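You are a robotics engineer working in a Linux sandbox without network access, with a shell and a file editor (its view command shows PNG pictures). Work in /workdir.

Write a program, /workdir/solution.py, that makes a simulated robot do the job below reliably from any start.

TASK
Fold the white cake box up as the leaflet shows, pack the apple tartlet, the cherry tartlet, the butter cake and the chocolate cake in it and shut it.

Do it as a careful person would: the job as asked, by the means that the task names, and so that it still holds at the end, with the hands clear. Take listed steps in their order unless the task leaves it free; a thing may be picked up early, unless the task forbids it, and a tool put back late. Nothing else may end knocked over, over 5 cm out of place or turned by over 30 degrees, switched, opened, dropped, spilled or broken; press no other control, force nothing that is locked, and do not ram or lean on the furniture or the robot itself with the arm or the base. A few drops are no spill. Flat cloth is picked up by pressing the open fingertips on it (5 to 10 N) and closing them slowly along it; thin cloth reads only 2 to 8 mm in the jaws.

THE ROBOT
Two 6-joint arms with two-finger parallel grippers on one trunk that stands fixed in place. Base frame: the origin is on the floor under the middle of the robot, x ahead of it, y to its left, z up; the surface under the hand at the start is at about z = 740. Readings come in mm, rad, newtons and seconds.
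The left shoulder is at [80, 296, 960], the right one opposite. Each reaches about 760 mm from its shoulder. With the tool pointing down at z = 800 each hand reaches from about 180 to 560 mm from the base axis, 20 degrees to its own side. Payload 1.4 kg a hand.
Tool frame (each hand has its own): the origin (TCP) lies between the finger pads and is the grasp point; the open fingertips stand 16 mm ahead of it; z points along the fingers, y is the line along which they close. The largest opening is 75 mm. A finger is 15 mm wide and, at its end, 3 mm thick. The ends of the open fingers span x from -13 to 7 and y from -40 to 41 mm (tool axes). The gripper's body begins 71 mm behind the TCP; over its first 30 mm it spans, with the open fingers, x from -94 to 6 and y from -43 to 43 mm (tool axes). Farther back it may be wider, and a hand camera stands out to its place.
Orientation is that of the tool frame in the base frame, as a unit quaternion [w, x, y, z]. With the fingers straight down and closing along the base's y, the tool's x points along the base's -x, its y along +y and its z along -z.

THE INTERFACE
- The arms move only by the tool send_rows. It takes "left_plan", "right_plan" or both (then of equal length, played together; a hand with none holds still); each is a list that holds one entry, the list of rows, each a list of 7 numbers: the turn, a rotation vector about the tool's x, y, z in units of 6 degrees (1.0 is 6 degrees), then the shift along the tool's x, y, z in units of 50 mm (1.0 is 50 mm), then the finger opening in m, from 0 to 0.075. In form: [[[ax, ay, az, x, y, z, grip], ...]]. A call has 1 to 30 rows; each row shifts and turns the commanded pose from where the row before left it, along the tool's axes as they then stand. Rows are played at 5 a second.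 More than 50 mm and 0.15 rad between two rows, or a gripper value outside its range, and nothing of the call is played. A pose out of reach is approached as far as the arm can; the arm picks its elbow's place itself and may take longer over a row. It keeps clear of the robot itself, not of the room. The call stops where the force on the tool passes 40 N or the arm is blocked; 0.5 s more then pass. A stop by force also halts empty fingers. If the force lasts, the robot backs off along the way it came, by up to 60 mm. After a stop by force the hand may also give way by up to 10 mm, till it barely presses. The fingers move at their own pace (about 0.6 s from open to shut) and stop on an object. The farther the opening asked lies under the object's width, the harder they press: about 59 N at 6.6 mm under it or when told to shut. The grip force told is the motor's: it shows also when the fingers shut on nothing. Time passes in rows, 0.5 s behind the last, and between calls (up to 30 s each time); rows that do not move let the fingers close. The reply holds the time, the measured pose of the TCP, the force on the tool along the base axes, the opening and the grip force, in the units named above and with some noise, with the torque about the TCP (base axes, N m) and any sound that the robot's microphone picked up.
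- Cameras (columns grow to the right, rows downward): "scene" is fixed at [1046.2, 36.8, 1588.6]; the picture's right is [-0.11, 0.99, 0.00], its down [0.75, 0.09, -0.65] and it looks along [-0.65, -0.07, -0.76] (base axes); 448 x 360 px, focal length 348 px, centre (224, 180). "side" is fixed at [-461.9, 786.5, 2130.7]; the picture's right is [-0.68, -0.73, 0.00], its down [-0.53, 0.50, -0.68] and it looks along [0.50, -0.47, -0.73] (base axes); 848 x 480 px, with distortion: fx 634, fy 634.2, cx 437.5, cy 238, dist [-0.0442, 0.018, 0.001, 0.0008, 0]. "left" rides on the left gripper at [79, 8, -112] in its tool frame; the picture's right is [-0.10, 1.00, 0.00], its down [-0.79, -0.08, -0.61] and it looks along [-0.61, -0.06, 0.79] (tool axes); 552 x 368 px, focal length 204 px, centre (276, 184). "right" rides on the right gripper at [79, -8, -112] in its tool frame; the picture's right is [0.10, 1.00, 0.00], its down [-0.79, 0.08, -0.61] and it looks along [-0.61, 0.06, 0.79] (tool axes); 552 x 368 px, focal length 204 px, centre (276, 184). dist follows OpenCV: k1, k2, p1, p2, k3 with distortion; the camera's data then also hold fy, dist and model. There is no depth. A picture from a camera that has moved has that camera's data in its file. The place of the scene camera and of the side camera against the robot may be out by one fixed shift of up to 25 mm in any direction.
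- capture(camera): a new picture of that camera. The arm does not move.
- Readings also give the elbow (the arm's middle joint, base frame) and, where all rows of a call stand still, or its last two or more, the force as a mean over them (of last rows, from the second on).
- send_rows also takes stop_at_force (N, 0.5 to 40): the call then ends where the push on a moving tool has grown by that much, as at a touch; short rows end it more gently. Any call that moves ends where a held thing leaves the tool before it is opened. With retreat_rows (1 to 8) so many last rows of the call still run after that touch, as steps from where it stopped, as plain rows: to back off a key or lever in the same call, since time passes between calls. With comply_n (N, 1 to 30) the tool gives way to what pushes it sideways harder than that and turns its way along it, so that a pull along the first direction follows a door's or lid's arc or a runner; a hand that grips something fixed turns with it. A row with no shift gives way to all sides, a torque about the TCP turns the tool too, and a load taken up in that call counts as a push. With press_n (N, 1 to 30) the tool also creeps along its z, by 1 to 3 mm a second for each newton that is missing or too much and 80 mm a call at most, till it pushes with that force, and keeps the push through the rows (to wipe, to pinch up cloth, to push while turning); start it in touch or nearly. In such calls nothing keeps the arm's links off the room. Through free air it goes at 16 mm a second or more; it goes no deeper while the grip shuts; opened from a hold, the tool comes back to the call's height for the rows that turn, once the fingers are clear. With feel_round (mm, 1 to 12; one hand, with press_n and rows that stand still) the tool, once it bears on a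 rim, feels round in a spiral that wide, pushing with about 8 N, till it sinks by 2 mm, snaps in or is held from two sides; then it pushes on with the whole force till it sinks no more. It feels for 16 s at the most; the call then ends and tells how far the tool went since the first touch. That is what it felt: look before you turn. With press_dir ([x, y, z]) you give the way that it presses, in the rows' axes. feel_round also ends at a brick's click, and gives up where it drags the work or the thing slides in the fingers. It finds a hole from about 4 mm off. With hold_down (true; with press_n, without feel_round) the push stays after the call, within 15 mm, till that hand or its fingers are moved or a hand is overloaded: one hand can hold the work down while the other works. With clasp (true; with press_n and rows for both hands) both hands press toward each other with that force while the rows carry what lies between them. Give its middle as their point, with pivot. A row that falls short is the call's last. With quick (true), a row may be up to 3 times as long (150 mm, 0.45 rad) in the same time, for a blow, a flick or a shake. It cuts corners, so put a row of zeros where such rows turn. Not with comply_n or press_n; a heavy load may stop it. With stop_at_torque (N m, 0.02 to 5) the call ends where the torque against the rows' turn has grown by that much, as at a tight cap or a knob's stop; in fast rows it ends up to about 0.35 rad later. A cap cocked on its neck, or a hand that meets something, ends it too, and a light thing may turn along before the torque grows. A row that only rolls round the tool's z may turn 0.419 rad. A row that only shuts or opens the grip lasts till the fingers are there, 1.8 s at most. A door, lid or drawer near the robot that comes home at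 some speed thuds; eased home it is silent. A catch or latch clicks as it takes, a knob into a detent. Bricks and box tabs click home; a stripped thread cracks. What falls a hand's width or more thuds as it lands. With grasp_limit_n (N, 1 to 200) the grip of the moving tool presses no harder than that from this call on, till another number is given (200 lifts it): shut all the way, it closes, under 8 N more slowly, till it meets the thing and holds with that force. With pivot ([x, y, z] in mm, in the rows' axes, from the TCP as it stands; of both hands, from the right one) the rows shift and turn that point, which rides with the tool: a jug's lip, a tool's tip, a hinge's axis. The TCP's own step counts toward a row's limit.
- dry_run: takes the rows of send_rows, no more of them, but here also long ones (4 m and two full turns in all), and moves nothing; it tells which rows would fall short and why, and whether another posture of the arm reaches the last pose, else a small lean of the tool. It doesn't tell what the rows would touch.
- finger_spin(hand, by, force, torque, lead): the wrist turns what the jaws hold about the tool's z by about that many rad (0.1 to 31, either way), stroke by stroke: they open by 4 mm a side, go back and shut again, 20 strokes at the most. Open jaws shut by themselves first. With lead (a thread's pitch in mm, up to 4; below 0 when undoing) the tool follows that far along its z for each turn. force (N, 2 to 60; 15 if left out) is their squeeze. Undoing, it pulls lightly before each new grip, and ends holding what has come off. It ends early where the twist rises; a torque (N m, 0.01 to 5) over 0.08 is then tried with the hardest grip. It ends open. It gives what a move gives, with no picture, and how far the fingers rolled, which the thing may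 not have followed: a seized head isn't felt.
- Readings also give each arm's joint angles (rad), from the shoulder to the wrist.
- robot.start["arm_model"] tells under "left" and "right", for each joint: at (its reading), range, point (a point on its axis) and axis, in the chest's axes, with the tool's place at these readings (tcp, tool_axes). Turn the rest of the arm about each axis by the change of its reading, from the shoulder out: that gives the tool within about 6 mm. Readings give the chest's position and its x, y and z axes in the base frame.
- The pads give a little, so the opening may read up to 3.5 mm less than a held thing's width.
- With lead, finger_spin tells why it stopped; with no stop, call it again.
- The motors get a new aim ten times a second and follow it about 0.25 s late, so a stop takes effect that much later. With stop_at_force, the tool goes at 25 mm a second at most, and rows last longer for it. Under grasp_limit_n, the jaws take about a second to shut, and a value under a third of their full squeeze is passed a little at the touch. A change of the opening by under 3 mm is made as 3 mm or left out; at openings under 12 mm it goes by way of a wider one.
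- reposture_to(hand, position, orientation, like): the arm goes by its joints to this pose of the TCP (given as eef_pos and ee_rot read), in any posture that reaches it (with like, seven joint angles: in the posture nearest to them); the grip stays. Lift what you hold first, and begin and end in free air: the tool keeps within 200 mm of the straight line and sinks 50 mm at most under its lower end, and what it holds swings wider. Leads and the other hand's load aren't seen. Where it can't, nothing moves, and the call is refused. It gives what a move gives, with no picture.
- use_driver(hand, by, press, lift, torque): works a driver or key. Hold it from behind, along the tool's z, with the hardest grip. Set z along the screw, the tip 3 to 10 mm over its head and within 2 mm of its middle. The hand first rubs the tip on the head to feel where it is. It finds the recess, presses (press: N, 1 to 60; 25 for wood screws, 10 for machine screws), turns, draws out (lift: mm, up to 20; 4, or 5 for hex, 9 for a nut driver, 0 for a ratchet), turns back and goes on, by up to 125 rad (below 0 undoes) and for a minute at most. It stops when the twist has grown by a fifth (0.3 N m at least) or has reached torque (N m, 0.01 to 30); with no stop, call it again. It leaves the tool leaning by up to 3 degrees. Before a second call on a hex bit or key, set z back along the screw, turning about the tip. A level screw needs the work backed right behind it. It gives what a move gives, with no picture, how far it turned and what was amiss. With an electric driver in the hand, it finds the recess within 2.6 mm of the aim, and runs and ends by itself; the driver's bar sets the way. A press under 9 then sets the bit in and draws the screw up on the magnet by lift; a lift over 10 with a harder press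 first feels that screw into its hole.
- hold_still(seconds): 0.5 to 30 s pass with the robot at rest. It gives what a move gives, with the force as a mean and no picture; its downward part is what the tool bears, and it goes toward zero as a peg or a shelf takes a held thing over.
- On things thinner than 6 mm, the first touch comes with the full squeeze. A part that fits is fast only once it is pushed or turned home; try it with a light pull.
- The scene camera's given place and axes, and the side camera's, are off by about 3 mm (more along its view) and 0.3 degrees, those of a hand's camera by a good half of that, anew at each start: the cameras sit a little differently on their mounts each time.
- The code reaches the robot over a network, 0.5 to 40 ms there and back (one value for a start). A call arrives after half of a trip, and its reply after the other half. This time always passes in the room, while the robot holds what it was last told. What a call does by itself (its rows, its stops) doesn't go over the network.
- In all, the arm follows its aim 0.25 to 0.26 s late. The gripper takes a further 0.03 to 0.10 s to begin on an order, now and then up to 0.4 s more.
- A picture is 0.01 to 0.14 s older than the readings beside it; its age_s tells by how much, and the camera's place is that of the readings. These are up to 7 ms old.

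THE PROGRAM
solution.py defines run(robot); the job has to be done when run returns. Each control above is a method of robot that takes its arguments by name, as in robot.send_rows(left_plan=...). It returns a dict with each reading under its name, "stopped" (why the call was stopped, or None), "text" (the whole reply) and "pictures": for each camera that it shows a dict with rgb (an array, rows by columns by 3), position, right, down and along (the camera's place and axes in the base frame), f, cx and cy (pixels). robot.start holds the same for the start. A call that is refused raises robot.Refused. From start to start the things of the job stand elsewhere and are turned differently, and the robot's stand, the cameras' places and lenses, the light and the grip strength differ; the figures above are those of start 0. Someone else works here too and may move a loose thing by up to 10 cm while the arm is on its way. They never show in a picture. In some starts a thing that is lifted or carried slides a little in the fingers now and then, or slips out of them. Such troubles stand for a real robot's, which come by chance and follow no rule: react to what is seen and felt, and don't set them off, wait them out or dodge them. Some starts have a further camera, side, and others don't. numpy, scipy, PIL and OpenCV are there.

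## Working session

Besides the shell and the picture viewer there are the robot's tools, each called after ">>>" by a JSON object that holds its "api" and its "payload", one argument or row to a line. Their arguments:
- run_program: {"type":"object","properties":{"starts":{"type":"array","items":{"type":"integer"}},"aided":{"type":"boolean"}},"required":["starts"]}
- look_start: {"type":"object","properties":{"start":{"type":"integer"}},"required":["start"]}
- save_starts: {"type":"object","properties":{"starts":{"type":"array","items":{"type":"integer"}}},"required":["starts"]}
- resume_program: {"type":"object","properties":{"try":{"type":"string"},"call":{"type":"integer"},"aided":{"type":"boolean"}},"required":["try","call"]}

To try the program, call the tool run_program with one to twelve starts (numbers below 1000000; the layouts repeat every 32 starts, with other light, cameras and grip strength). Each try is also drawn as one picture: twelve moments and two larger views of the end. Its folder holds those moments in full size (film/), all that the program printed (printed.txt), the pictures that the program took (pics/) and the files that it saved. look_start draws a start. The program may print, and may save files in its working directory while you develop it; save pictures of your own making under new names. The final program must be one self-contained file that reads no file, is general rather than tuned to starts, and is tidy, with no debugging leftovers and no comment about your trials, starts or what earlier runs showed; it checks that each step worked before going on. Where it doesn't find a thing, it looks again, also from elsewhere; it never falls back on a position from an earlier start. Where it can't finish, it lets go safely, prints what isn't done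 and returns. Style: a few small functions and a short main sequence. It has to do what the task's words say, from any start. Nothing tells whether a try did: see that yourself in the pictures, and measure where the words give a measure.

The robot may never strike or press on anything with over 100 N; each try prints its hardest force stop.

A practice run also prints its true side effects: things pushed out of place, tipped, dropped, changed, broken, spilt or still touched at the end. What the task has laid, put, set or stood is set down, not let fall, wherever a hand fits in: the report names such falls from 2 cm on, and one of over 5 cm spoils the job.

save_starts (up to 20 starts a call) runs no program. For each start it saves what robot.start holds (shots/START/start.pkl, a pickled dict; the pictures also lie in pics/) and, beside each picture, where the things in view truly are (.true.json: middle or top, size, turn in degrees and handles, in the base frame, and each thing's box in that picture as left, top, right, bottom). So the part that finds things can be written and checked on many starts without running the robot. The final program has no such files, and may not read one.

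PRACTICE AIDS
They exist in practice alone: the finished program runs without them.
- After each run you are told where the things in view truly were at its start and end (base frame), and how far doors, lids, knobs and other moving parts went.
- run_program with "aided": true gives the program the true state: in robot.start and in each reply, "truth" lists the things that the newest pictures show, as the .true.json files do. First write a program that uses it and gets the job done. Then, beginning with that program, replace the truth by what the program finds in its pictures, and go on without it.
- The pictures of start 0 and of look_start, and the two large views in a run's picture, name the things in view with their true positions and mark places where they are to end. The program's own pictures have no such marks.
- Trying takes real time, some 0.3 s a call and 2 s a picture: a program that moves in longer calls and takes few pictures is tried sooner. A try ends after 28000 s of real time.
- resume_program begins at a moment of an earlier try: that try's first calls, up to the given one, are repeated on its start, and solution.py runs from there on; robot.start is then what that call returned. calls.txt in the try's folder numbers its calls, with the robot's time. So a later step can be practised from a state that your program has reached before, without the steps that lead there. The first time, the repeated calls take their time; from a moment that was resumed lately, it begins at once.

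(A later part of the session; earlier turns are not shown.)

```bash
cd /workdir; cat src/h_fold.py
```

```text
# For sides and wings: the points of the edge to take, where to hold for prying and for bending, and places that suit.
FLAPS = {'side': ([(134, y) for y in (0, 30, -30, 55, -55)], [(103, y) for y in (0, -35, 35)],
                  list(itertools.product((-15, -40), (0, -45, 45))), [(400, 0, -90)]),
         'wing': ([(121.5, y) for y in (190, 176, 210)], [(99, 190), (99, 165)],
                  list(itertools.product((-15, -45), (135, 170, 205))), [(345, 0, -90)])}


CHILDREN = {side: [name for name in PANELS if PANELS[name][0] == side] for side in SIDES}


def rubbing(rig, panel, states, roll):
    """Ways for the inner face of one finger to take a point of a panel's edge along through the states."""
    hand, kind = panel.split()
    width, out = 45, np.cross(Z, PANELS[panel][2])
    frames = [panel_poses(np.eye(4), {**rig.angles, **angles})[panel] for angles in states]
    picks = np.unique(np.linspace(0, len(states) - 1, 2 + len(states) // 15).astype(int))
    scenes = {k: rig.scene([panel] if roll > 10 else PANELS, **states[k]) for k in picks}
    finger = unit(Z + np.tan(np.radians(roll)) * out)
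    along = np.array([F[:3, :3] @ out for F in frames])
    past = np.cross(finger, along) @ PANELS[panel][2]
    inward, pushes = -np.where(past[:, None] > 0, along, finger), 5 * np.cross(PANELS[panel][2], along) if roll > 10 else -7 * along
    for (cost, (x, y)), lean, flip in itertools.product(enumerate(FLAPS[kind][0]), (0, -15, 15, -30, 30, -42, 42), (1, -1)):
        R = facing(np.tan(np.radians(roll)) * Z - out, -Z, lean, flip)
        arc = np.array([apply(F, [SIGN[hand] * x, y, -SKIN]) for F in frames])
        first = min((arc[0, 2] - 5 * abs(R[2, 0])) / finger[2], 12)
        overlap = np.interp(np.maximum.accumulate(past), (0, 0.4), (first, 12 - 5 * abs(R[2, 0])))
        tips = arc + overlap[:, None] * inward
        foot, *path = (tool_at(tip, R, TIP - flip * width / 2 * Y) for tip in [[*(tips[0] + 13 * out)[:2], 5 * abs(R[2, 0])], *tips])
        stations = [(pose(14 * out + 30 * Z) @ path[0], 0, NO_PUSH), (foot, 0, -5 * Z)] + [(path[k], k, pushes[k]) for k in scenes]
        for arm in rig.arms * (rig.inland(apply(rig.box, tips[0] + 13 * out)) > 0):
            placed = [(rig.box @ T, width, scenes[k], rig.box[:3, :3] @ push) for T, k, push in stations]
            yield arm, abs(lean) / 4 + cost, placed, foot, path, out, along


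def engage(rig, option, force, down):
    """Feel for the table beside the panel's edge, and bring the fingertip against the edge.
    Returns its path, set to the table's height as felt."""
    arm, _, stations, foot, path, out, _ = option
    rig.travel(arm, *stations[0][:2])
    rig.look(arm)
    steer(rig, arm, [(pose(up * Z) @ foot, -press * Z) for up, press in ((18, 0), (9, 0), (4, 0), (1, 1), (0, 3), (0, 5), (0, 5))])
    felt = apply(arm.true(), TIP)[2] - apply(arm.true(arm.aim), TIP)[2]; log('   felt', felt)
    path = [pose(felt * Z) @ T for T in path]
    steer(rig, arm, [(pose(off * out) @ path[0], -inward * out - down * Z) for off, inward in (
        (12, 0), (11, 0), (7, 1), (3, 1.5), *((0, inward) for inward in np.linspace(1.5, force, 4)))]); peek(rig, 'edge', arm)
    return path


def pry(rig, panel):
    """Hold a panel down and tip the rest of the blank up by the opposite edge, so that the panel stays a little raised."""
    hand, kind = panel.split()
    s, other, (edge, spots, _, wishes) = SIGN[hand], f'{OPPOSITE[hand]} {kind}', FLAPS[kind]
    spots, raised, force = [(s * x, y) for x, y in spots], rig.angles.get(other, 0), 7 + 2 * (rig.tries % 2)
    if raised > 60:
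        return tip_up(rig, panel, 'roll', -s, [other], [(x - 16, y) for x, y in edge], spots, wishes)
    states = [{'roll': -s * by, panel: by} for by in np.r_[0:6:0.75, 6:43:2]]
    option = held_down(rig, 'pry up the ' + panel, lambda: rubbing(rig, other, states, 8), spots, 26, wishes, states, Y)
    arm, *_, out, along = option
    path = engage(rig, option, force, 3)
    steer(rig, arm, list(zip(path, 1.2 * np.cross(PANELS[panel][2], -along) - force * along))); peek(rig, 'top', arm)
    down = path[:12:-1]
    steer(rig, arm, [(T, -press * out) for T, press in zip(down, np.linspace(force - 1, 2, len(down)))]
          + [(pose(off * out + up * Z) @ path[12], NO_PUSH) for off, up in ((0, -2), (4, -2), (10, -2), (20, -2), (20, 10))])
    let_go(rig); peek(rig, 'pried', arm)
    rig.expect({panel: 5, other: raised} if raised else {panel: 5}, 5)
    inspect(rig, panel)


def bend(rig, panel):
    """Push a raised panel over with a fingertip, well past upright, and let its crease set there."""
    hand, kind = panel.split()
    (_, _, spots, wishes), now, top, force = FLAPS[kind], rig.angles[panel], 156, 4.3
    bends = np.r_[np.arange(now, 40, 2.5), np.arange(top, max(40, now), -4)[::-1]]
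    ways = lambda: rubbing(rig, panel, [{panel: a} for a in bends], 25)
    option = held_down(rig, 'bend the ' + panel, ways, [(SIGN[hand] * x, y) for x, y in spots], 26, wishes, crease=Y)
    arm, *_, out, along = option
    normal = np.cross(PANELS[panel][2], along)
    pushes = normal * np.interp(bends, (65, 90), (1, 1.33))[:, None] - along * np.interp(bends, (9, 65), (1.5, 0))[:, None]
    taut = np.interp(bends, (now, 1 + abs(now) / KEEPS), (np.interp(now, (15, 40), (1, 0.2)), 1))
    path = engage(rig, option, np.interp(now, (10, 30, 50), (5.5, 2.5, 1)), np.interp(now, (8, 14), (2, 0)))
    cuts = np.unique(np.r_[0, np.searchsorted(bends, (60, 90, 115, 133)), len(bends)])
    pull = 0
    for start, end in zip(cuts, cuts[1:]):
        # At the end a side's ears come up against the flat walls. That takes more force, but too much would bend them outward.
        jammed = kind == 'side' and end == len(bends)
        force = 6.4 if jammed else force
        for k in (start, end - 1, end - 1):
            steer(rig, arm, list(zip(path[k:end], (force * taut[:, None] * pushes + pull * along)[k:end])))
            lag, deep = (arm.lag(rig.box[:3, :3] @ way[end - 1]) for way in (normal, along)); log('   at', bends[end - 1], 'force', force, 'deep', deep, 'lag', lag)
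            # A fingertip that has slid toward the crease has too little leverage, and is drawn back out.
            pull = np.clip(deep - 1.5, 0, 2.5) * (bends[end - 1] < 100)
            force = max(force + 0.6 * lag, 4.3 if bends[end - 1] < 110 else 3.8)
            if lag < 1.5 or jammed:
                break
    peek(rig, f'bent {force:.1f}', arm)
    rig.wait(6)
    rest = KEEPS * top
    back = np.flatnonzero(bends > rest - 8)[::-2]
    steer(rig, arm, [(path[k], force * pushes[k] * max(0, bends[k] - rest) / (top - rest)) for k in back]
          + [(pose(off * out + up * Z) @ path[back[-1]], NO_PUSH) for off, up in ((6, 4), (12, 15), (15, 30), (15, 45))])
    let_go(rig); peek(rig, 'set', arm)
    rig.expect({panel: 85 if kind == 'side' else rest, **dict.fromkeys(CHILDREN.get(panel, ()), -6)}, 8)
    inspect(rig, panel, *CHILDREN.get(panel, ()))


def tuck(rig, ear):
    """Pinch an ear and twist it in, well past square, and let its crease set there."""
    side, s = PANELS[ear][0], SIGN[ear.split()[0]]
    upright = min(rig.angles[side], 90)
    spots = list(itertools.product((0, -60 * s), (-150, -100, -45, 0, 45, 100, 150, 200)))
    now, leans = {**rig.angles, side: min(rig.angles[side], 86)}, [a + b for a in (-90, 90) for b in (0, -10, 10, -20, 20, -30, 30)]

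    def ways():
        for top, ahead in itertools.product((156, 151, 105)[:2 + (now[ear] < -5)], (10, 30, 50)):
            states = sweep({**now, ear: now[ear] + ahead}, {ear: top})
            for arm, cost, *rest in pinching(rig, ear, [(112, 102), (109, 115)], leans, states):
                yield arm, cost + (156 - top) / 2, *rest

    grasp = held_down(rig, 'fold the ' + ear, ways, spots, 14, [(390, 0, -105), (340, 0, -10)])
    arm, first, top = grasp[0], grasp[5][0][ear], grasp[5][-1][ear]
    pinch(rig, grasp)
    follow(rig, grasp, {ear: top}); peek(rig, 'bent', arm)
    rig.wait(6)
    follow(rig, grasp, {ear: max(KEEPS * top, first)})
    release(rig, arm, STRADDLE + max(0, first - KEEPS * top))
    let_go(rig); peek(rig, 'folded', arm)
    rig.expect({ear: KEEPS * top, side: upright}, 2)
    rig.look(arm, (2, 1))


def tip_up(rig, panel, tilt, sense, handles, grips, spots, wishes):
    """Hold a panel down at one of the spots and tip the box up by one of the upright handles, so that the panel stays raised."""
    tipped = lambda by: {tilt: sense * by, panel: by}
    states = sweep({**rig.angles, panel: 0}, tipped(46))
    ways = lambda: (way for handle in handles for way in pinching(rig, handle, grips, range(-50, 51, 10), states, states[0]))
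    grasp = held_down(rig, 'tip the box onto the ' + panel, ways, spots, 20, wishes, states)
    arm = grasp[0]
    rig.expect({panel: 0}, 2)
    pinch(rig, grasp)
    follow(rig, grasp, tipped(46), push=3 * Z); peek(rig, 'tipped', arm)
    rig.wait(4)
    follow(rig, grasp, tipped(27), push=Z)
    let_go(rig)
    follow(rig, grasp, {tilt: 0})
    release(rig, arm); peek(rig, 'down', arm)
    rig.expect({panel: 18}, 8)
    inspect(rig, panel)


def tip_forward(rig, front):
    grips, spots = [(110, y) for y in (20, 45, 58)], [(x, -108) for x in (0, -35, 35, -68, 68)]
    tip_up(rig, front, 'pitch', 1, SIDES, grips, spots, [(480, 0, -70), (420, 0, -50), (400, 0, -25)])


CHAIN = 'front', 'top', 'inner'


def rolling(state, x, R, flip):
    """The back of one finger behind the inner wall's edge, while the other opens to come down outside: pose, push, opening."""
    F, total = panel_poses(np.eye(4), state)['inner'], sum(state.values())
    roll, width = turn(X, np.interp(state['front'], (45, 90), (6, 0))), np.interp(total, (110, 145), (12, 48))
    finger = roll @ unit([0, 0.21, 1])
    inward = F[:3, 1] if np.cross(finger, F[:3, 1])[0] > 0 else -finger
    tip = apply(F, [x, -174.5 if x else -171.5, -SKIN]) + ((17 if x else 14) - 5 * abs(R[2, 0])) * inward
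    force = np.interp(total, (45, 103, 115, 190, 195), (2.6, 2.2, 4.6, 5.4, 7))
    push = force * (F[:3, 2] + np.interp(total, (55, 85), (1, 0)) * F[:3, 1])
    return tool_at(tip, roll @ R, TIP + flip * (width / 2 + 2) * Y), push, width


def straddling(state, x, R, flip):
    """For a wall that has been rolled over before, one finger behind it and the other tilted up
    to come down on the inner wall: pose, push, opening."""
    tip, width, tilt = apply(panel_poses(np.eye(4), state)['front'], [x, -113, -SKIN]), state['width'], state['tilt']
    return tool_at(tip, turn(X, tilt) @ R, TIP - flip * width / 2 * Y), 4 * Y - np.interp(tilt, (0, 25), (8, 0)) * Z, width


def closing(rig):
    """Ways to take the front wall over the ears, and then to stand astride it on the floor."""
    now = {name: rig.angles.get(name, 0) for name in CHAIN}
    bent = lambda *least: {name: max(now[name], a) for name, a in zip(CHAIN, least)}
    if now['top'] + now['inner'] < 68:
        hand, stops = rolling, (now, bent(min(now['front'] + 18, 90), 7, 6), bent(90, 7, 6), bent(90, 90, 10), bent(90, 90, 25))
    else:
        hand, stops = straddling, ({**now, 'tilt': 40, 'width': 75}, bent(90), {'width': 52}, {**bent(90, 90, 25), 'tilt': 0, 'width': 40})
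    states = sweep(*stops, step=3.5)
    scenes = {k: rig.scene(('floor', *CHAIN), **states[k]) for k in np.linspace(0, len(states) - 1, 7).astype(int)}
    for x, lean, flip in itertools.product((0, 45, -45), (0, -15, 15, -30, 30), (1, -1)):
        R = facing(Y, -Z, lean, flip)
        rows = [(T, min(1, k / 5) * push, width) for k, state in enumerate(states) for T, push, width in [hand(state, x, R, flip)]]
        home = tool_at([x, -70.5, 3.5 + 5 * abs(R[2, 0])], R)
        stations = [(pose([0, -14, up]) @ rows[0][0], 0) for up in (42, 0)] + [(rows[k][0], k) for k in scenes] + [(home, len(rows) - 1)]
        for arm in rig.arms:
            yield arm, abs(lean) / 4, [(rig.box @ T, rows[k][2], scenes[k], rig.box[:3, :3] @ rows[k][1]) for T, k in stations], rows, home


def roll_over(rig):
    """Push the front wall up and the inner wall over the ears. Returns the arm, and its pose for standing astride them."""
    spots, wishes = list(itertools.product((-40, -20, 0, 20, 40), (20, 42))), [(400, -30, -35), (400, 0, -25)]
    arm, _, stations, rows, home = held_down(rig, 'roll the front wall over', lambda: closing(rig), spots, 17, wishes, crease=X)
    rig.travel(arm, *stations[0][:2])
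    rig.look(arm); peek(rig, 'behind', arm)
    steer(rig, arm, [(pose([0, y, z]) @ rows[0][0], *rows[0][1:]) for y, z in ((-14, 27), (-14, 12), (-14, 0), (-10, 0), (-5, 0))] + rows); peek(rig, 'rolled', arm)
    rig.expect(dict(zip(CHAIN, (55, 50, 30))), 8)
    return arm, home


def squeeze(rig, arm, home):
    """Slide one finger down the inner wall to the floor, and shut both fingers on the double wall.
    A wall that sticks on the ears would give way to a hard push with a snap, so then the fingers draw it on by shutting halfway."""
    height, force = lambda q: (inv(rig.box) @ arm.true(q) - home)[2, 3], 9
    astride = lambda up, push, width: (pose([0, max(width - 10, 0) / 2, up]) @ home, [0, 2, -push], width)
    while force < 16:
        top, low = height(arm.aim), max(min(height(arm.aim), height(arm.q)) - 12, 0)
        steer(rig, arm, [astride(up, force, 36) for up in (top, *np.linspace(top, low, 5))]); peek(rig, f'down {height(arm.q):.1f}', arm)
        if height(arm.q) < 8:
            steer(rig, arm, [astride(0, 3, 36)] + [astride(0, 1, width) for width in (32, 28, 24, 20, 16, 12, 8, 4, 0, 0, 0)]); peek(rig, 'squeezed', arm)
            if 5 < arm.width < 11:
                return rig.expect(dict.fromkeys(CHAIN, 90), 1)
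            force += 3
        elif height(arm.q) > low + 6:
            steer(rig, arm, [astride(low, force, width) for width in (32, 30, 28, 26, 24, 22, 20, 18, 16)]); peek(rig, f'drawn {height(arm.q):.1f}', arm)
            steer(rig, arm, [astride(height(arm.q) + 3, push, width)
                             for push, width in ((6, 16), (3, 16), (2, 22), (2, 29), (2, 36), (4, 36), (6, 36))])
            force += 1.5
    raise Trouble('the inner wall does not go down')


def seat(rig, arm, home):
    """Grip the double wall lightly and push down, so that one finger drags the inner wall along, till both tabs have clicked."""
    pushes = min(24, arm.strength(arm.aim, -Z)) * np.outer(np.r_[np.zeros(6), 0.2, 0.4, 0.6, 0.8, 0.9, 1, 1, 1, 0.7, 0.4, 0.2, 0, 0], -Z)
    for up in (8, 8, 12, 8, 12, 8):
        T = pose(up * Z) @ home
        if rig.clicks < 2:
            steer(rig, arm, [(T, NO_PUSH, 13)] * 3, grasp_limit_n=FULL)
            steer(rig, arm, [(T, push, 0) for push in pushes], grasp_limit_n=12); peek(rig, 'seated', arm)
    off = (8, 13), (8, 18), (10, 24), (25, 24), (40, 24), (55, 24), (68, 24)
    steer(rig, arm, [(pose(up * Z) @ home, NO_PUSH, width) for up, width in off], grasp_limit_n=FULL); peek(rig, f'standing {rig.clicks}', arm)


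def topping(rig, y, force, parts):
    """Ways to set the shut fingertips crosswise on top of the box, at y in its frame."""
    scene = rig.scene(parts)
    for arm, x, lean, flip in itertools.product(rig.arms, (0, 35, -35), range(-30, 31, 10), (1, -1)):
        T = tool_at([x, y, 50], turn(Y, lean) @ facing(X, -Z, 0, flip))
        able = min(force, arm.strength(arm.joints(rig.box @ T), -Z))
        yield arm, abs(lean) / 3 + abs(x) / 10 + force - able, [(rig.box @ pose(up * Z) @ T, 0, scene) for up in (55, 0)], T, able


def press_home(rig, what, y, force, parts):
    plan = lambda least: first(rig.ranked(topping(rig, y, force, parts), least=least))
    arm, _, stations, T, able = arrange(rig, f'press the {what} home', plan, [(400, -30, -45)])
    rig.make_room(rig.other(arm))
    rig.travel(arm, *stations[0][:2])
    rig.look(arm)
    steer(rig, arm, [(pose(up * Z) @ T, NO_PUSH) for up in (43, 31, 20, 12, 6, 2)]
          + [(T, -part * able * Z) for part in (0.1, 0.25, 0.45, 0.65, 0.85, 1)]); peek(rig, 'pressed', arm)
    rig.wait(6)
    steer(rig, arm, [(pose(up * Z) @ T, -part * able * Z) for up, part in ((0, 0.6), (0, 0.3), (0, 0), (15, 0), (35, 0), (55, 0))]); peek(rig, f'locked {rig.clicks}', arm)
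    return arm


def close_front(rig, tabs):
    """Make the front wall double, with both its tabs clicked into their slots."""
    if rig.clicks < 2:
        arm, home = roll_over(rig)
        squeeze(rig, arm, home)
        let_go(rig)
        with contextlib.suppress(Trouble):
            rig.park(rig.other(arm))
        seat(rig, arm, home)
        if rig.clicks < 2:
            survey(rig, CHAIN)
            if sum(rig.angles[name] for name in CHAIN) < 245:
                raise Trouble('the front wall has sprung open')
        else:
            rig.look(arm, (4, 2))
    rig.expect(dict.fromkeys(CHAIN, 90), 1)
    rig.look(press_home(rig, tabs, -68, 30, DOUBLE), (2, 1))
    rig.angles[tabs] = rig.clicks
    if rig.clicks >= 2:
        for name in (*DOUBLE, *SIDES):
            rig.angles[name] = 90
            rig.doubt.pop(name, None)


def tipping(rig, tipped):
    """Ways to tip the box by its front wall that leave room for the lid to be stood up."""
    holds = pinching(rig, 'front', [(x, 95, 3.5) for x in (0, 55, -55)], range(-45, 46, 15), sweep(rig.angles, tipped))
    scene = rig.scene(DOUBLE, back=90, lid=10)
    return [(arm, cost, stations + [(*stations[2][:2], scene)], *rest) for arm, cost, stations, *rest in holds]


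def fold_flap(rig, flap):
    """One hand tips the box by its front wall so that the other can take the flap by one end, stand the lid up with it, and fold it.
    The wings give way to the fingers then."""
    tipped = {**rig.angles, 'pitch': 26}
    states = sweep(tipped, {'pitch': 0, 'back': 50}, {'back': 90}, {'back': 55}, {flap: 114, **dict.fromkeys(WINGS, 125)})
    ways = lambda: (way for s in (1, -1) for way in pinching(rig, flap, [(-s * 56, 285)], s * np.arange(40, 111, 10), states, tipped, 60))
    plan = lambda least: best_pair(rig, ways(), lambda _: tipping(rig, tipped), least)
    grasp, hold = arrange(rig, 'fold the flap', plan, [(390, 0, -75), (400, 0, -45), (400, 0, -15)], states)
    arm = grasp[0]
    rig.make_room(arm)
    pinch(rig, hold)
    follow(rig, hold, {'pitch': 28}, push=-1.5 * Z); peek(rig, 'tipped', hold[0])
    carried(rig, hold); log('   carried', rig.place, rig.angles['pitch'])
    pinch(rig, grasp, look=False)
    follow(rig, grasp, {'pitch': 0, 'back': 50}, {'back': 92}, push=2, helper=hold); peek(rig, 'upright', arm)
    rig.wait(6)
    follow(rig, grasp, {'back': 55}, helper=hold)
    follow(rig, grasp, {flap: 114}, push=-1.2); peek(rig, 'bent', arm)
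    rig.wait(4)
    follow(rig, grasp, {flap: 65})
    release(rig, arm); peek(rig, 'free', arm)
    carried(rig, hold)
    release(rig, hold[0])
    rig.expect({'back': 40}, 8)
    survey(rig, ['back', flap])
```

```bash
cd /workdir; sed -n 105,200p runs/090_start5064/log.txt | cut -c1-260
```

```text
 202 bent off [0.  1.7 0.4] [ 0.6  0.4 -0. ] F [ 1.3  2.  -0.4] w 2.1 54.4 oF [ 0.4 -0.  11.3] | [395.   2. 742. -89.   0.] lbe=151.1 lfe=87.3 ls=86.6 rbe=88.8 rfe=87.7 rs=85.0
 208 folded off [-2.1  0.7 -2.5] [-0.3  0.6 -0.3] F [-0.  -0.3 -0.5] w 34.0 0.0 oF [-0.6  0.4 -0.6] | [395.   2. 742. -89.   0.] lbe=89.2 lfe=87.3 ls=84.4 rbe=88.8 rfe=87.7
  look209 259 283 377 [-1.1  1.1  1.5  0.2  0.   0. ] ls:90~2/84 
STEP tip_forward front 479.7
SAVED 209 at call 209
plan move [398.   4. -89.] [420.   0. -50.]
  look213 127 165 281 [ 3.5 -1.1 -0.4 -0.2 -0.6  0.1] rs:91~1/85 ls:90~1/84 
 216 pinched off [-1.8  1.1  3. ] [-0.4  0.5 -0.1] F [-0.1 -0.3 -0.4] w 2.0 54.0 oF [0.  1.3 0.2] | [395.   5. 742. -89.   0.] lbe=89.1 lfe=87.2 ls=84.2 rbe=88.7 rfe=87.7 rs=90.0
  look219 171 215 293 [-1.1  1.5  5.   0.   0.4 -0.4] rs:91~1/85 ls:91~1/84 
 220 moved off [-3.4  2.6  3.7] [ 0.2  0.7 -0.2] F [-0.5  1.2  0. ] w 34.0 0.1 oF [0.8 1.  0.3] | [415.   6. 742. -51.   0.] lfe=87.2 ls=84.2 rbe=88.7 rfe=87.7 rs=85.1
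plan tip the box onto the front ('left', np.float64(0.0)) ('right', np.float64(6.0))
  look222 254 282 329 [ 3.9  2.9 -1.6  0.4 -0.4  0.5] rs:91~1/85 ls:91~1/84 
  look226 104 131 324 [-2.9 -1.1 -0.4  0.  -0.1 -0. ] rs:91~1/85 ls:91~1/84 
 229 pinched off [-0.4 -2.1  1. ] [-0.7  0.1  0. ] F [-0.1  0.8  2.1] w 2.1 54.5 oF [ 0.2  0.4 13.3] | [414.   6. 742. -51.   0.] lbe=89.0 lfe=87.2 ls=91.1 rbe=88.7 rfe=87.7 rs=85.0
 231 tipped off [ 0.5 -1.3  6.6] [-0.7 -0.3 -0. ] F [0.1 0.3 0.4] w 2.1 54.2 oF [-0.8 -1.1 15.3] | [397.  -9. 802. -51.  46.] fro=37.3 lbe=89.0 lfe=87.2 ls=90.8 rbe=88.7 rfe=87.1 rs=84.9 top=8.7
 238 down off [-1.8 -2.4 -0.1] [-0.8  0.2 -0.2] F [ 1.9  0.5 -0.9] w 34.1 0.1 oF [ 0.1 -1.  -1. ] | [414.   4. 742. -51.   0.] fro=18.3 lbe=89.0 lfe=86.7 ls=84.5 rbe=88.7 rfe=87.1 rs=84.9
  inspect left 47.6
  look241 80 105 125 [ 1.2 -0.   3.1 -0.   0.1 -0.1] rs:90~1/85 ls:91~1/84 fro:19~1/18 
STEP close_front tabs 541.4
SAVED 241 at call 241
plan roll the front wall over ('right', 0.0) ('left', np.float64(1.0))
  look243 110 120 259 [-0.5 -2.  -0.6 -0.2  0.2  0.2] ls:91~1/84 
  look247 105 127 189 [-1.   0.1  1.2 -0.1  0.   0.2] ls:91~1/84 
 248 behind off [-4.9 -1.8  1.4] [-0.2  0.8  0.2] F [ 0.2 -0.4 -0.1] w 12.0 0.0 oF [ 1.4 -0.1 18.2] | [414.   5. 741. -51.   0.] fro=18.3 lbe=89.0 lfe=86.7 ls=84.4 rbe=88.7 rfe=87.1 rs=84.9
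 251 rolled off [-1.1  2.4  5.1] [ 0.3  0.  -0.4] F [ 1.2  3.5 11. ] w 48.5 0.6 oF [ 0.8  0.1 17.4] | [414.   5. 741. -51.   0.] fro=74.1 inn=13.0 lbe=89.0 lfe=88.7 ls=90.0 rbe=88.7 rfe=88.7 rs=90.0 top=93.8
 253 down 38.5 off [-1.7 -5.3 16.6] [-1.5  0.4 -0.7] F [ 1.8 -2.9 20.2] w 35.3 0.0 oF [ 1.4 -0.1 17.6] | [414.   5. 741. -51.   0.] fro=76.4 inn=14.7 lbe=89.0 lfe=89.8 ls=90.1 rbe=88.7 rfe=89.8 rs=90.1 top=92.5
 255 drawn 40.5 off [-1.5  7.2 18.6] [ 1.5  0.2 -0.5] F [ 0.9 -1.8 14.6] w 16.3 2.7 oF [ 0.3 -0.1 18. ] | [414.   5. 741. -51.   0.] fro=90.7 inn=3.3 lbe=89.0 lfe=94.0 ls=88.9 rbe=88.7 rfe=94.0 rs=88.9 top=85.5
 258 down 40.8 off [-1.4  7.3 11. ] [ 1.1 -0.3 -0.4] F [ 0.8  0.3 15.1] w 35.5 0.1 oF [ 0.2 -0.8 17.9] | [414.   5. 741. -51.   0.] fro=90.6 inn=5.0 lbe=89.0 lfe=93.2 ls=88.7 rbe=88.7 rfe=92.5 rs=88.8 top=83.8
 260 drawn 40.7 off [-1.2  7.9 10.9] [ 1.9 -0.4 -0.3] F [ 0.3 -1.5 12.3] w 15.7 2.2 oF [ 0.9 -1.5 18.1] | [414.   5. 741. -51.   0.] fro=90.6 inn=2.9 lbe=89.0 lfe=92.2 ls=88.9 rbe=88.7 rfe=92.3 rs=88.9 top=85.4
 263 down 40.4 off [-0.4  7.3 10.7] [ 1.  -0.3 -0.5] F [ 0.1  0.  17.4] w 36.1 0.1 oF [ 0.4  0.  16.9] | [414.   5. 741. -51.   0.] fro=90.6 inn=4.3 lbe=89.0 lfe=91.5 ls=88.9 rbe=88.7 rfe=91.4 rs=88.9 top=84.5
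 265 drawn 40.6 off [ 0.   7.2 10.9] [ 1.7 -0.4 -0.4] F [ 0.1 -0.8 14. ] w 15.2 1.3 oF [-0.1 -1.1 18. ] | [414.   5. 741. -51.   0.] fro=90.6 inn=2.5 lbe=89.0 lfe=91.4 ls=89.0 rbe=88.7 rfe=91.3 rs=89.0 top=85.9
 268 down 40.6 off [-0.4  6.6  9.3] [ 1.2 -0.4 -0.3] F [ 0.6  0.1 17.9] w 35.7 0.0 oF [ 1.   0.5 17.3] | [414.   5. 741. -51.   0.] fro=90.6 inn=4.9 lbe=89.0 lfe=91.0 ls=88.9 rbe=88.7 rfe=91.0 rs=88.9 top=84.0
 270 drawn 40.8 off [-0.4  7.   9.5] [ 1.4 -0.5 -0.3] F [ 1.3 -0.9 13.8] w 15.8 1.2 oF [ 0.3 -0.4 18.1] | [414.   5. 741. -51.   0.] fro=90.6 inn=3.0 lbe=89.0 lfe=90.9 ls=89.1 rbe=88.7 rfe=90.9 rs=89.1 top=85.9
 273 down 40.4 off [-0.5  6.3  9.7] [ 1.1 -0.8 -0.4] F [ 0.7 -0.3 20.5] w 36.2 0.0 oF [ 0.6 -0.4 16.8] | [414.   5. 741. -51.   0.] fro=90.5 inn=5.0 lbe=89.0 lfe=90.0 ls=89.0 rbe=88.7 rfe=90.0 rs=89.0 top=84.1
 275 drawn 40.6 off [0.5 6.9 9.9] [ 1.5 -0.8 -0.4] F [-0.1 -0.9 15.7] w 15.6 1.5 oF [ 0.6 -0.6 17.6] | [414.   5. 741. -51.   0.] fro=90.5 inn=3.0 lbe=89.0 lfe=90.0 ls=89.1 rbe=88.7 rfe=90.0 rs=89.1 top=86.1
TROUBLE the inner wall does not go down
RESYNC right [ 0.3  0.2 -1.4  1.4 -1.   0.3]
  look287 198 245 329 [ 1.  -1.4 -1.  -0.   0.4 -0.4] ls:89~1/84 fro:49~1/52 top:35~3/51 inn:21~3/1 
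  look289 193 194 209 [ 1.  -0.9 -1.2  0.1 -0.4  0.4] ls:89~1/84 top:35~3/51 inn:21~3/1 
  look294 230 265 412 [ 0.6  1.7  2.  -0.1  0.  -0.1] rs:87~1/82 ls:89~1/84 fro:50~2/52 top:37~6/51 inn:23~5/1 
  look296 168 169 245 [-0.7 -0.3 -0.6 -0.  -0.1 -0.1] ls:89~1/84 top:37~6/0 inn:23~5/0 
survey [414.8   7.  -50.8] [414.   6. 742. -51.   0.] low 3 tall 3
STEP close_front tabs 657.1
SAVED 298 at call 298
plan roll the front wall over ('right', 0.0) ('left', np.float64(1.0))
  look301 102 104 267 [ 1.2 -0.1 -0.1 -0.2  0.2  0.3] rs:86~1/82 ls:89~1/84 top:34~4/51 inn:21~4/1 
  look305 181 190 320 [-1.3 -2.  -1.5 -0.2 -0.1  0.2] ls:89~1/84 top:31~2/51 inn:20~4/1 
 306 behind off [ 2.2 -3.  -4.4] [-0.4 -0.   0.1] F [-0.7 -1.6 -0.3] w 12.3 0.1 oF [-0.3  0.1 17.6] | [414.   6. 741. -51.   0.] fro=51.5 lbe=89.0 lfe=87.3 ls=84.3 rbe=88.8 rfe=88.0 rs=82.0 top=50.7
 309 rolled off [  6.1 -35.3 -20.6] [-7.6 -1.8  0.2] F [-0.1  1.1  0.3] w 46.7 0.1 oF [ 0.3 -0.6 17.1] | [414.   6. 741. -51.   0.] fro=40.7 lbe=89.0 lfe=87.3 ls=84.3 rbe=88.8 rfe=85.2 rs=82.0 top=50.6
STOP stopped in row 6 (right hand): the force on the tool passed its limit at 40 N (the readings are from after the stop); the commanded pose is now the measured one
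TROUBLE an arm was stopped
RESYNC right [-0.3 -0.9  1.7 -1.7 -0.4 -0.1]
RESYNC left [-5.6  3.1 -3.3  2.7 -8.9 -4.9]
  look323 230 266 331 [-1.8 -3.6 -3.6  0.1 -0.  -0.1] rs:85~1/81 fro:53~1/52 top:45~5/51 inn:9~6/1 
  look326 203 206 223 [ 1.  -0.  -0.3  0.2  0.1  0. ] rs:85~1/81 top:45~5/51 inn:9~6/1 
  look331 140 158 290 [-0.   1.3  1.2  0.  -0.2  0.1] rs:86~1/81 fro:53~2/52 top:46~6/51 inn:11~6/1 
  look333 172 177 318 [-2.5 -1.5 -1.8 -0.1  0.  -0.3] fro:52~2/0 top:44~5/0 inn:9~5/0 
survey [419.   13.1 -50.6] [418.  11. 741. -51.   0.] low 3 tall 3
STEP close_front tabs 746.8
SAVED 335 at call 335
plan roll the front wall over ('right', 0.0) ('left', np.float64(1.0))
  look338 93 104 266 [ 1.2  0.4 -0.7 -0.2  0.3 -0. ] rs:85~1/81 top:44~3/0 inn:9~4/1 
  look342 130 157 288 [-0.1  0.4  0.9 -0.1 -0.2  0.1] rs:85~1/81 top:43~3/51 inn:9~4/1 
 343 behind off [-1.2 -3.2  0.8] [-0.7  0.5  0.1] F [ 0.  -1.7 -1. ] w 12.1 0.2 oF [-0.2  0.3 17.5] | [418.  11. 741. -51.   0.] fro=51.8 lbe=88.9 lfe=87.2 ls=84.1 rbe=88.7 rfe=87.4 rs=80.8 top=50.7
 346 rolled off [  1.2 -38.2 -19.4] [-7.9 -0.9  0.1] F [-0.2  1.5  1.3] w 48.4 0.1 oF [-0.9 -0.2 16.5] | [418.  11. 741. -51.   0.] fro=41.1 lbe=88.9 lfe=87.2 ls=84.1 rbe=88.7 rfe=87.4 rs=80.8 top=50.6
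 348 down -3.0 off [  2.4 -26.1  -5.3] [-5.3 -1.2 -0.4] F [ 0.6 -4.3  8.8] w 37.0 2.8 oF [-1.3 -0.2 16.2] | [418.  12. 741. -51.   0.] fro=53.6 inn=3.2 lbe=88.9 lfe=87.2 ls=84.1 rbe=88.7 rfe=87.4 rs=80.8 top=67.2
 350 squeezed off [ 1.8 -2.8 13.8] [-0.4 -0.9  0.1] F [ 1.2 -1.5  8.1] w 4.2 9.3 oF [-0.9 -0.  18.1] | [419.  12. 741. -51.   0.] fro=86.2 inn=-5.5 lbe=88.9 lfe=89.0 ls=84.0 rbe=88.7 rfe=88.8 rs=80.8 top=16.1
 352 down -3.0 off [  2.4 -32.4  -2.9] [-7.  -1.3 -0. ] F [ 1.1 -7.6 15.9] w 35.6 9.6 oF [-0.1  0.6 18. ] | [419.  12. 741. -51.   0.] fro=45.1 inn=2.2 lbe=88.9 lfe=87.4 ls=84.0 rbe=88.7 rfe=84.9 rs=80.8 top=57.4
 354 squeezed off [ 1.5 -0.8 14.3] [-0.1 -0.6  0.1] F [ 0.2 -1.5  6.8] w 2.4 33.9 oF [-1.8  0.5 17.8] | [419.  12. 741. -51.   0.] fro=89.3 inn=-5.2 lbe=88.9 lfe=89.5 ls=84.0 rbe=88.7 rfe=89.6 rs=80.4 top=9.5
STOP stopped in row 3 (right hand): the force on the tool passed its limit at 50 N (the readings are from after the stop); the commanded pose is now the measured one
TROUBLE an arm was stopped
RESYNC right [-0.2 -1.8  2.7 -2.2 -0.6 -0.1]
RESYNC left [-5.7  2.1 -2.7  2.3 -8.8 -4.5]
  look367 155 192 289 [-1.4 -0.2  0.5 -0.  -0.1  0. ] fro:28~5/46 top:48~7/39 inn:28~7/1 
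  look369 233 233 242 [-0.5 -1.7 -1.9 -0.   0.   0.2] fro:41~1/46 top:48~7/39 inn:28~7/1 
RESYNC left [-0.2  0.7 -1.5  1.  -0.2 -0.2]
  look375 260 290 394 [ 0.6 -0.1 -0.2 -0.1 -0.1  0.2] fro:40~2/46 top:41~6/39 inn:11~6/1 
  look377 177 179 244 [-1.3 -0.6 -1.1  0.   0.  -0.4] top:41~6/0 inn:11~6/0 
survey [418.   14.6 -50.4] [416.  14. 742. -51.   0.] low 4 tall 3
STEP close_front tabs 850.6
SAVED 379 at call 379
plan roll the front wall over ('right', 0.0) ('left', np.float64(1.0))
  look382 85 98 261 [ 0.7  0.4 -0.3 -0.2  0.2  0.1] fro:41~2/46 top:39~4/0 inn:9~5/1 
  look386 137 149 337 [-2.3  1.2  0.7 -0.1  0.2 -0.1] top:36~2/39 inn:9~5/1 
 387 behind off [ 1.1 -2.3 -3.1] [-0.6  0.4  0.1] F [ 0.3 -1.5  0.3] w 12.3 0.1 oF [ 0.5 -0.4 18.4] | [416.  14. 741. -51.   0.] fro=45.8 lbe=88.9 lfe=87.3 ls=84.0 rbe=88.7 rfe=87.3 rs=80.4 top=39.4
 390 rolled off [  3.5 -37.2 -19.8] [-7.9 -1.1  0.3] F [-0.7  0.4  1.5] w 48.3 0.0 oF [ 0.3  1.6 18. ] | [416.  14. 741. -51.   0.] fro=49.3 lbe=88.9 lfe=87.3 ls=83.9 rbe=88.7 rfe=86.0 rs=81.3 top=39.5
 392 down -3.1 off [  4.4 -33.2  -5. ] [-6.8 -1.4 -0. ] F [-0.2 -4.2 10.2] w 37.1 4.0 oF [ 0.7  0.1 16.8] | [416.  14. 741. -51.   0.] fro=45.5 inn=3.5 lbe=88.9 lfe=87.3 ls=83.9 rbe=88.7 rfe=84.6 rs=81.1 top=63.1
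STOP stopped in row 9 (right hand): the held thing left the tool; the commanded pose is now the measured one
 395 squeezed off [ 3.9 20.8 14.5] [ 4.8 -0.9 -0.8] F [ 0.5 -4.   8.4] w 2.1 54.2 oF [-0.6 -0.6  0.7] | [438.  29. 741. -52.   0.] fro=84.8 inn=-3.1 lbe=88.9 lfe=88.8 ls=83.8 rbe=88.6 rfe=88.5 rs=81.1 top=7.0
 397 down -4.4 off [ 5.6  4.  -4.4] [ 0.8 -1.1 -0.8] F [ 0.8 -3.5  9.4] w 36.2 2.1 oF [-0.2 -0.1  0.4] | [449.  38. 742. -52.   0.] fro=36.8 inn=2.1 lbe=88.8 lfe=87.3 ls=83.8 rbe=88.5 rfe=77.8 rs=81.2 top=48.7
 399 squeezed off [ 3.6 39.5 15.3] [ 8.6 -0.3 -0.9] F [0.8 1.8 1.7] w 2.2 53.8 oF [0.  0.4 1.2] | [455.  42. 741. -52.   0.] fro=80.5 inn=-3.9 lbe=88.5 lfe=88.0 ls=83.7 rbe=88.3 rfe=86.5 rs=74.3 top=8.0
 401 down -6.0 off [ 2.3 17.6 -6. ] [ 3.8 -1.4 -0.5] F [-0.5 -2.  10.9] w 36.5 2.0 oF [-0.6  0.6  0.3] | [466.  41. 742. -53.   0.] fro=34.4 inn=3.0 lbe=88.5 lfe=87.3 ls=83.7 rbe=88.2 rfe=85.2 rs=88.6 top=45.5
STOP stopped in row 8 (right hand): the held thing left the tool; the commanded pose is now the measured one
 404 squeezed off [ 0.8 37.6 14.4] [ 8.2 -0.3 -0.6] F [0.3 2.2 4. ] w 2.2 54.0 oF [-0.  -0.2  0.6] | [458.  37. 741. -52.   0.] fro=80.7 inn=-3.1 lbe=88.4 lfe=88.0 ls=83.6 rbe=88.2 rfe=88.2 rs=84.4 top=7.5
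TROUBLE the inner wall does not go down
RESYNC left [-6.2  3.6 -4.2  2.8 -9.7 -4.9]
```

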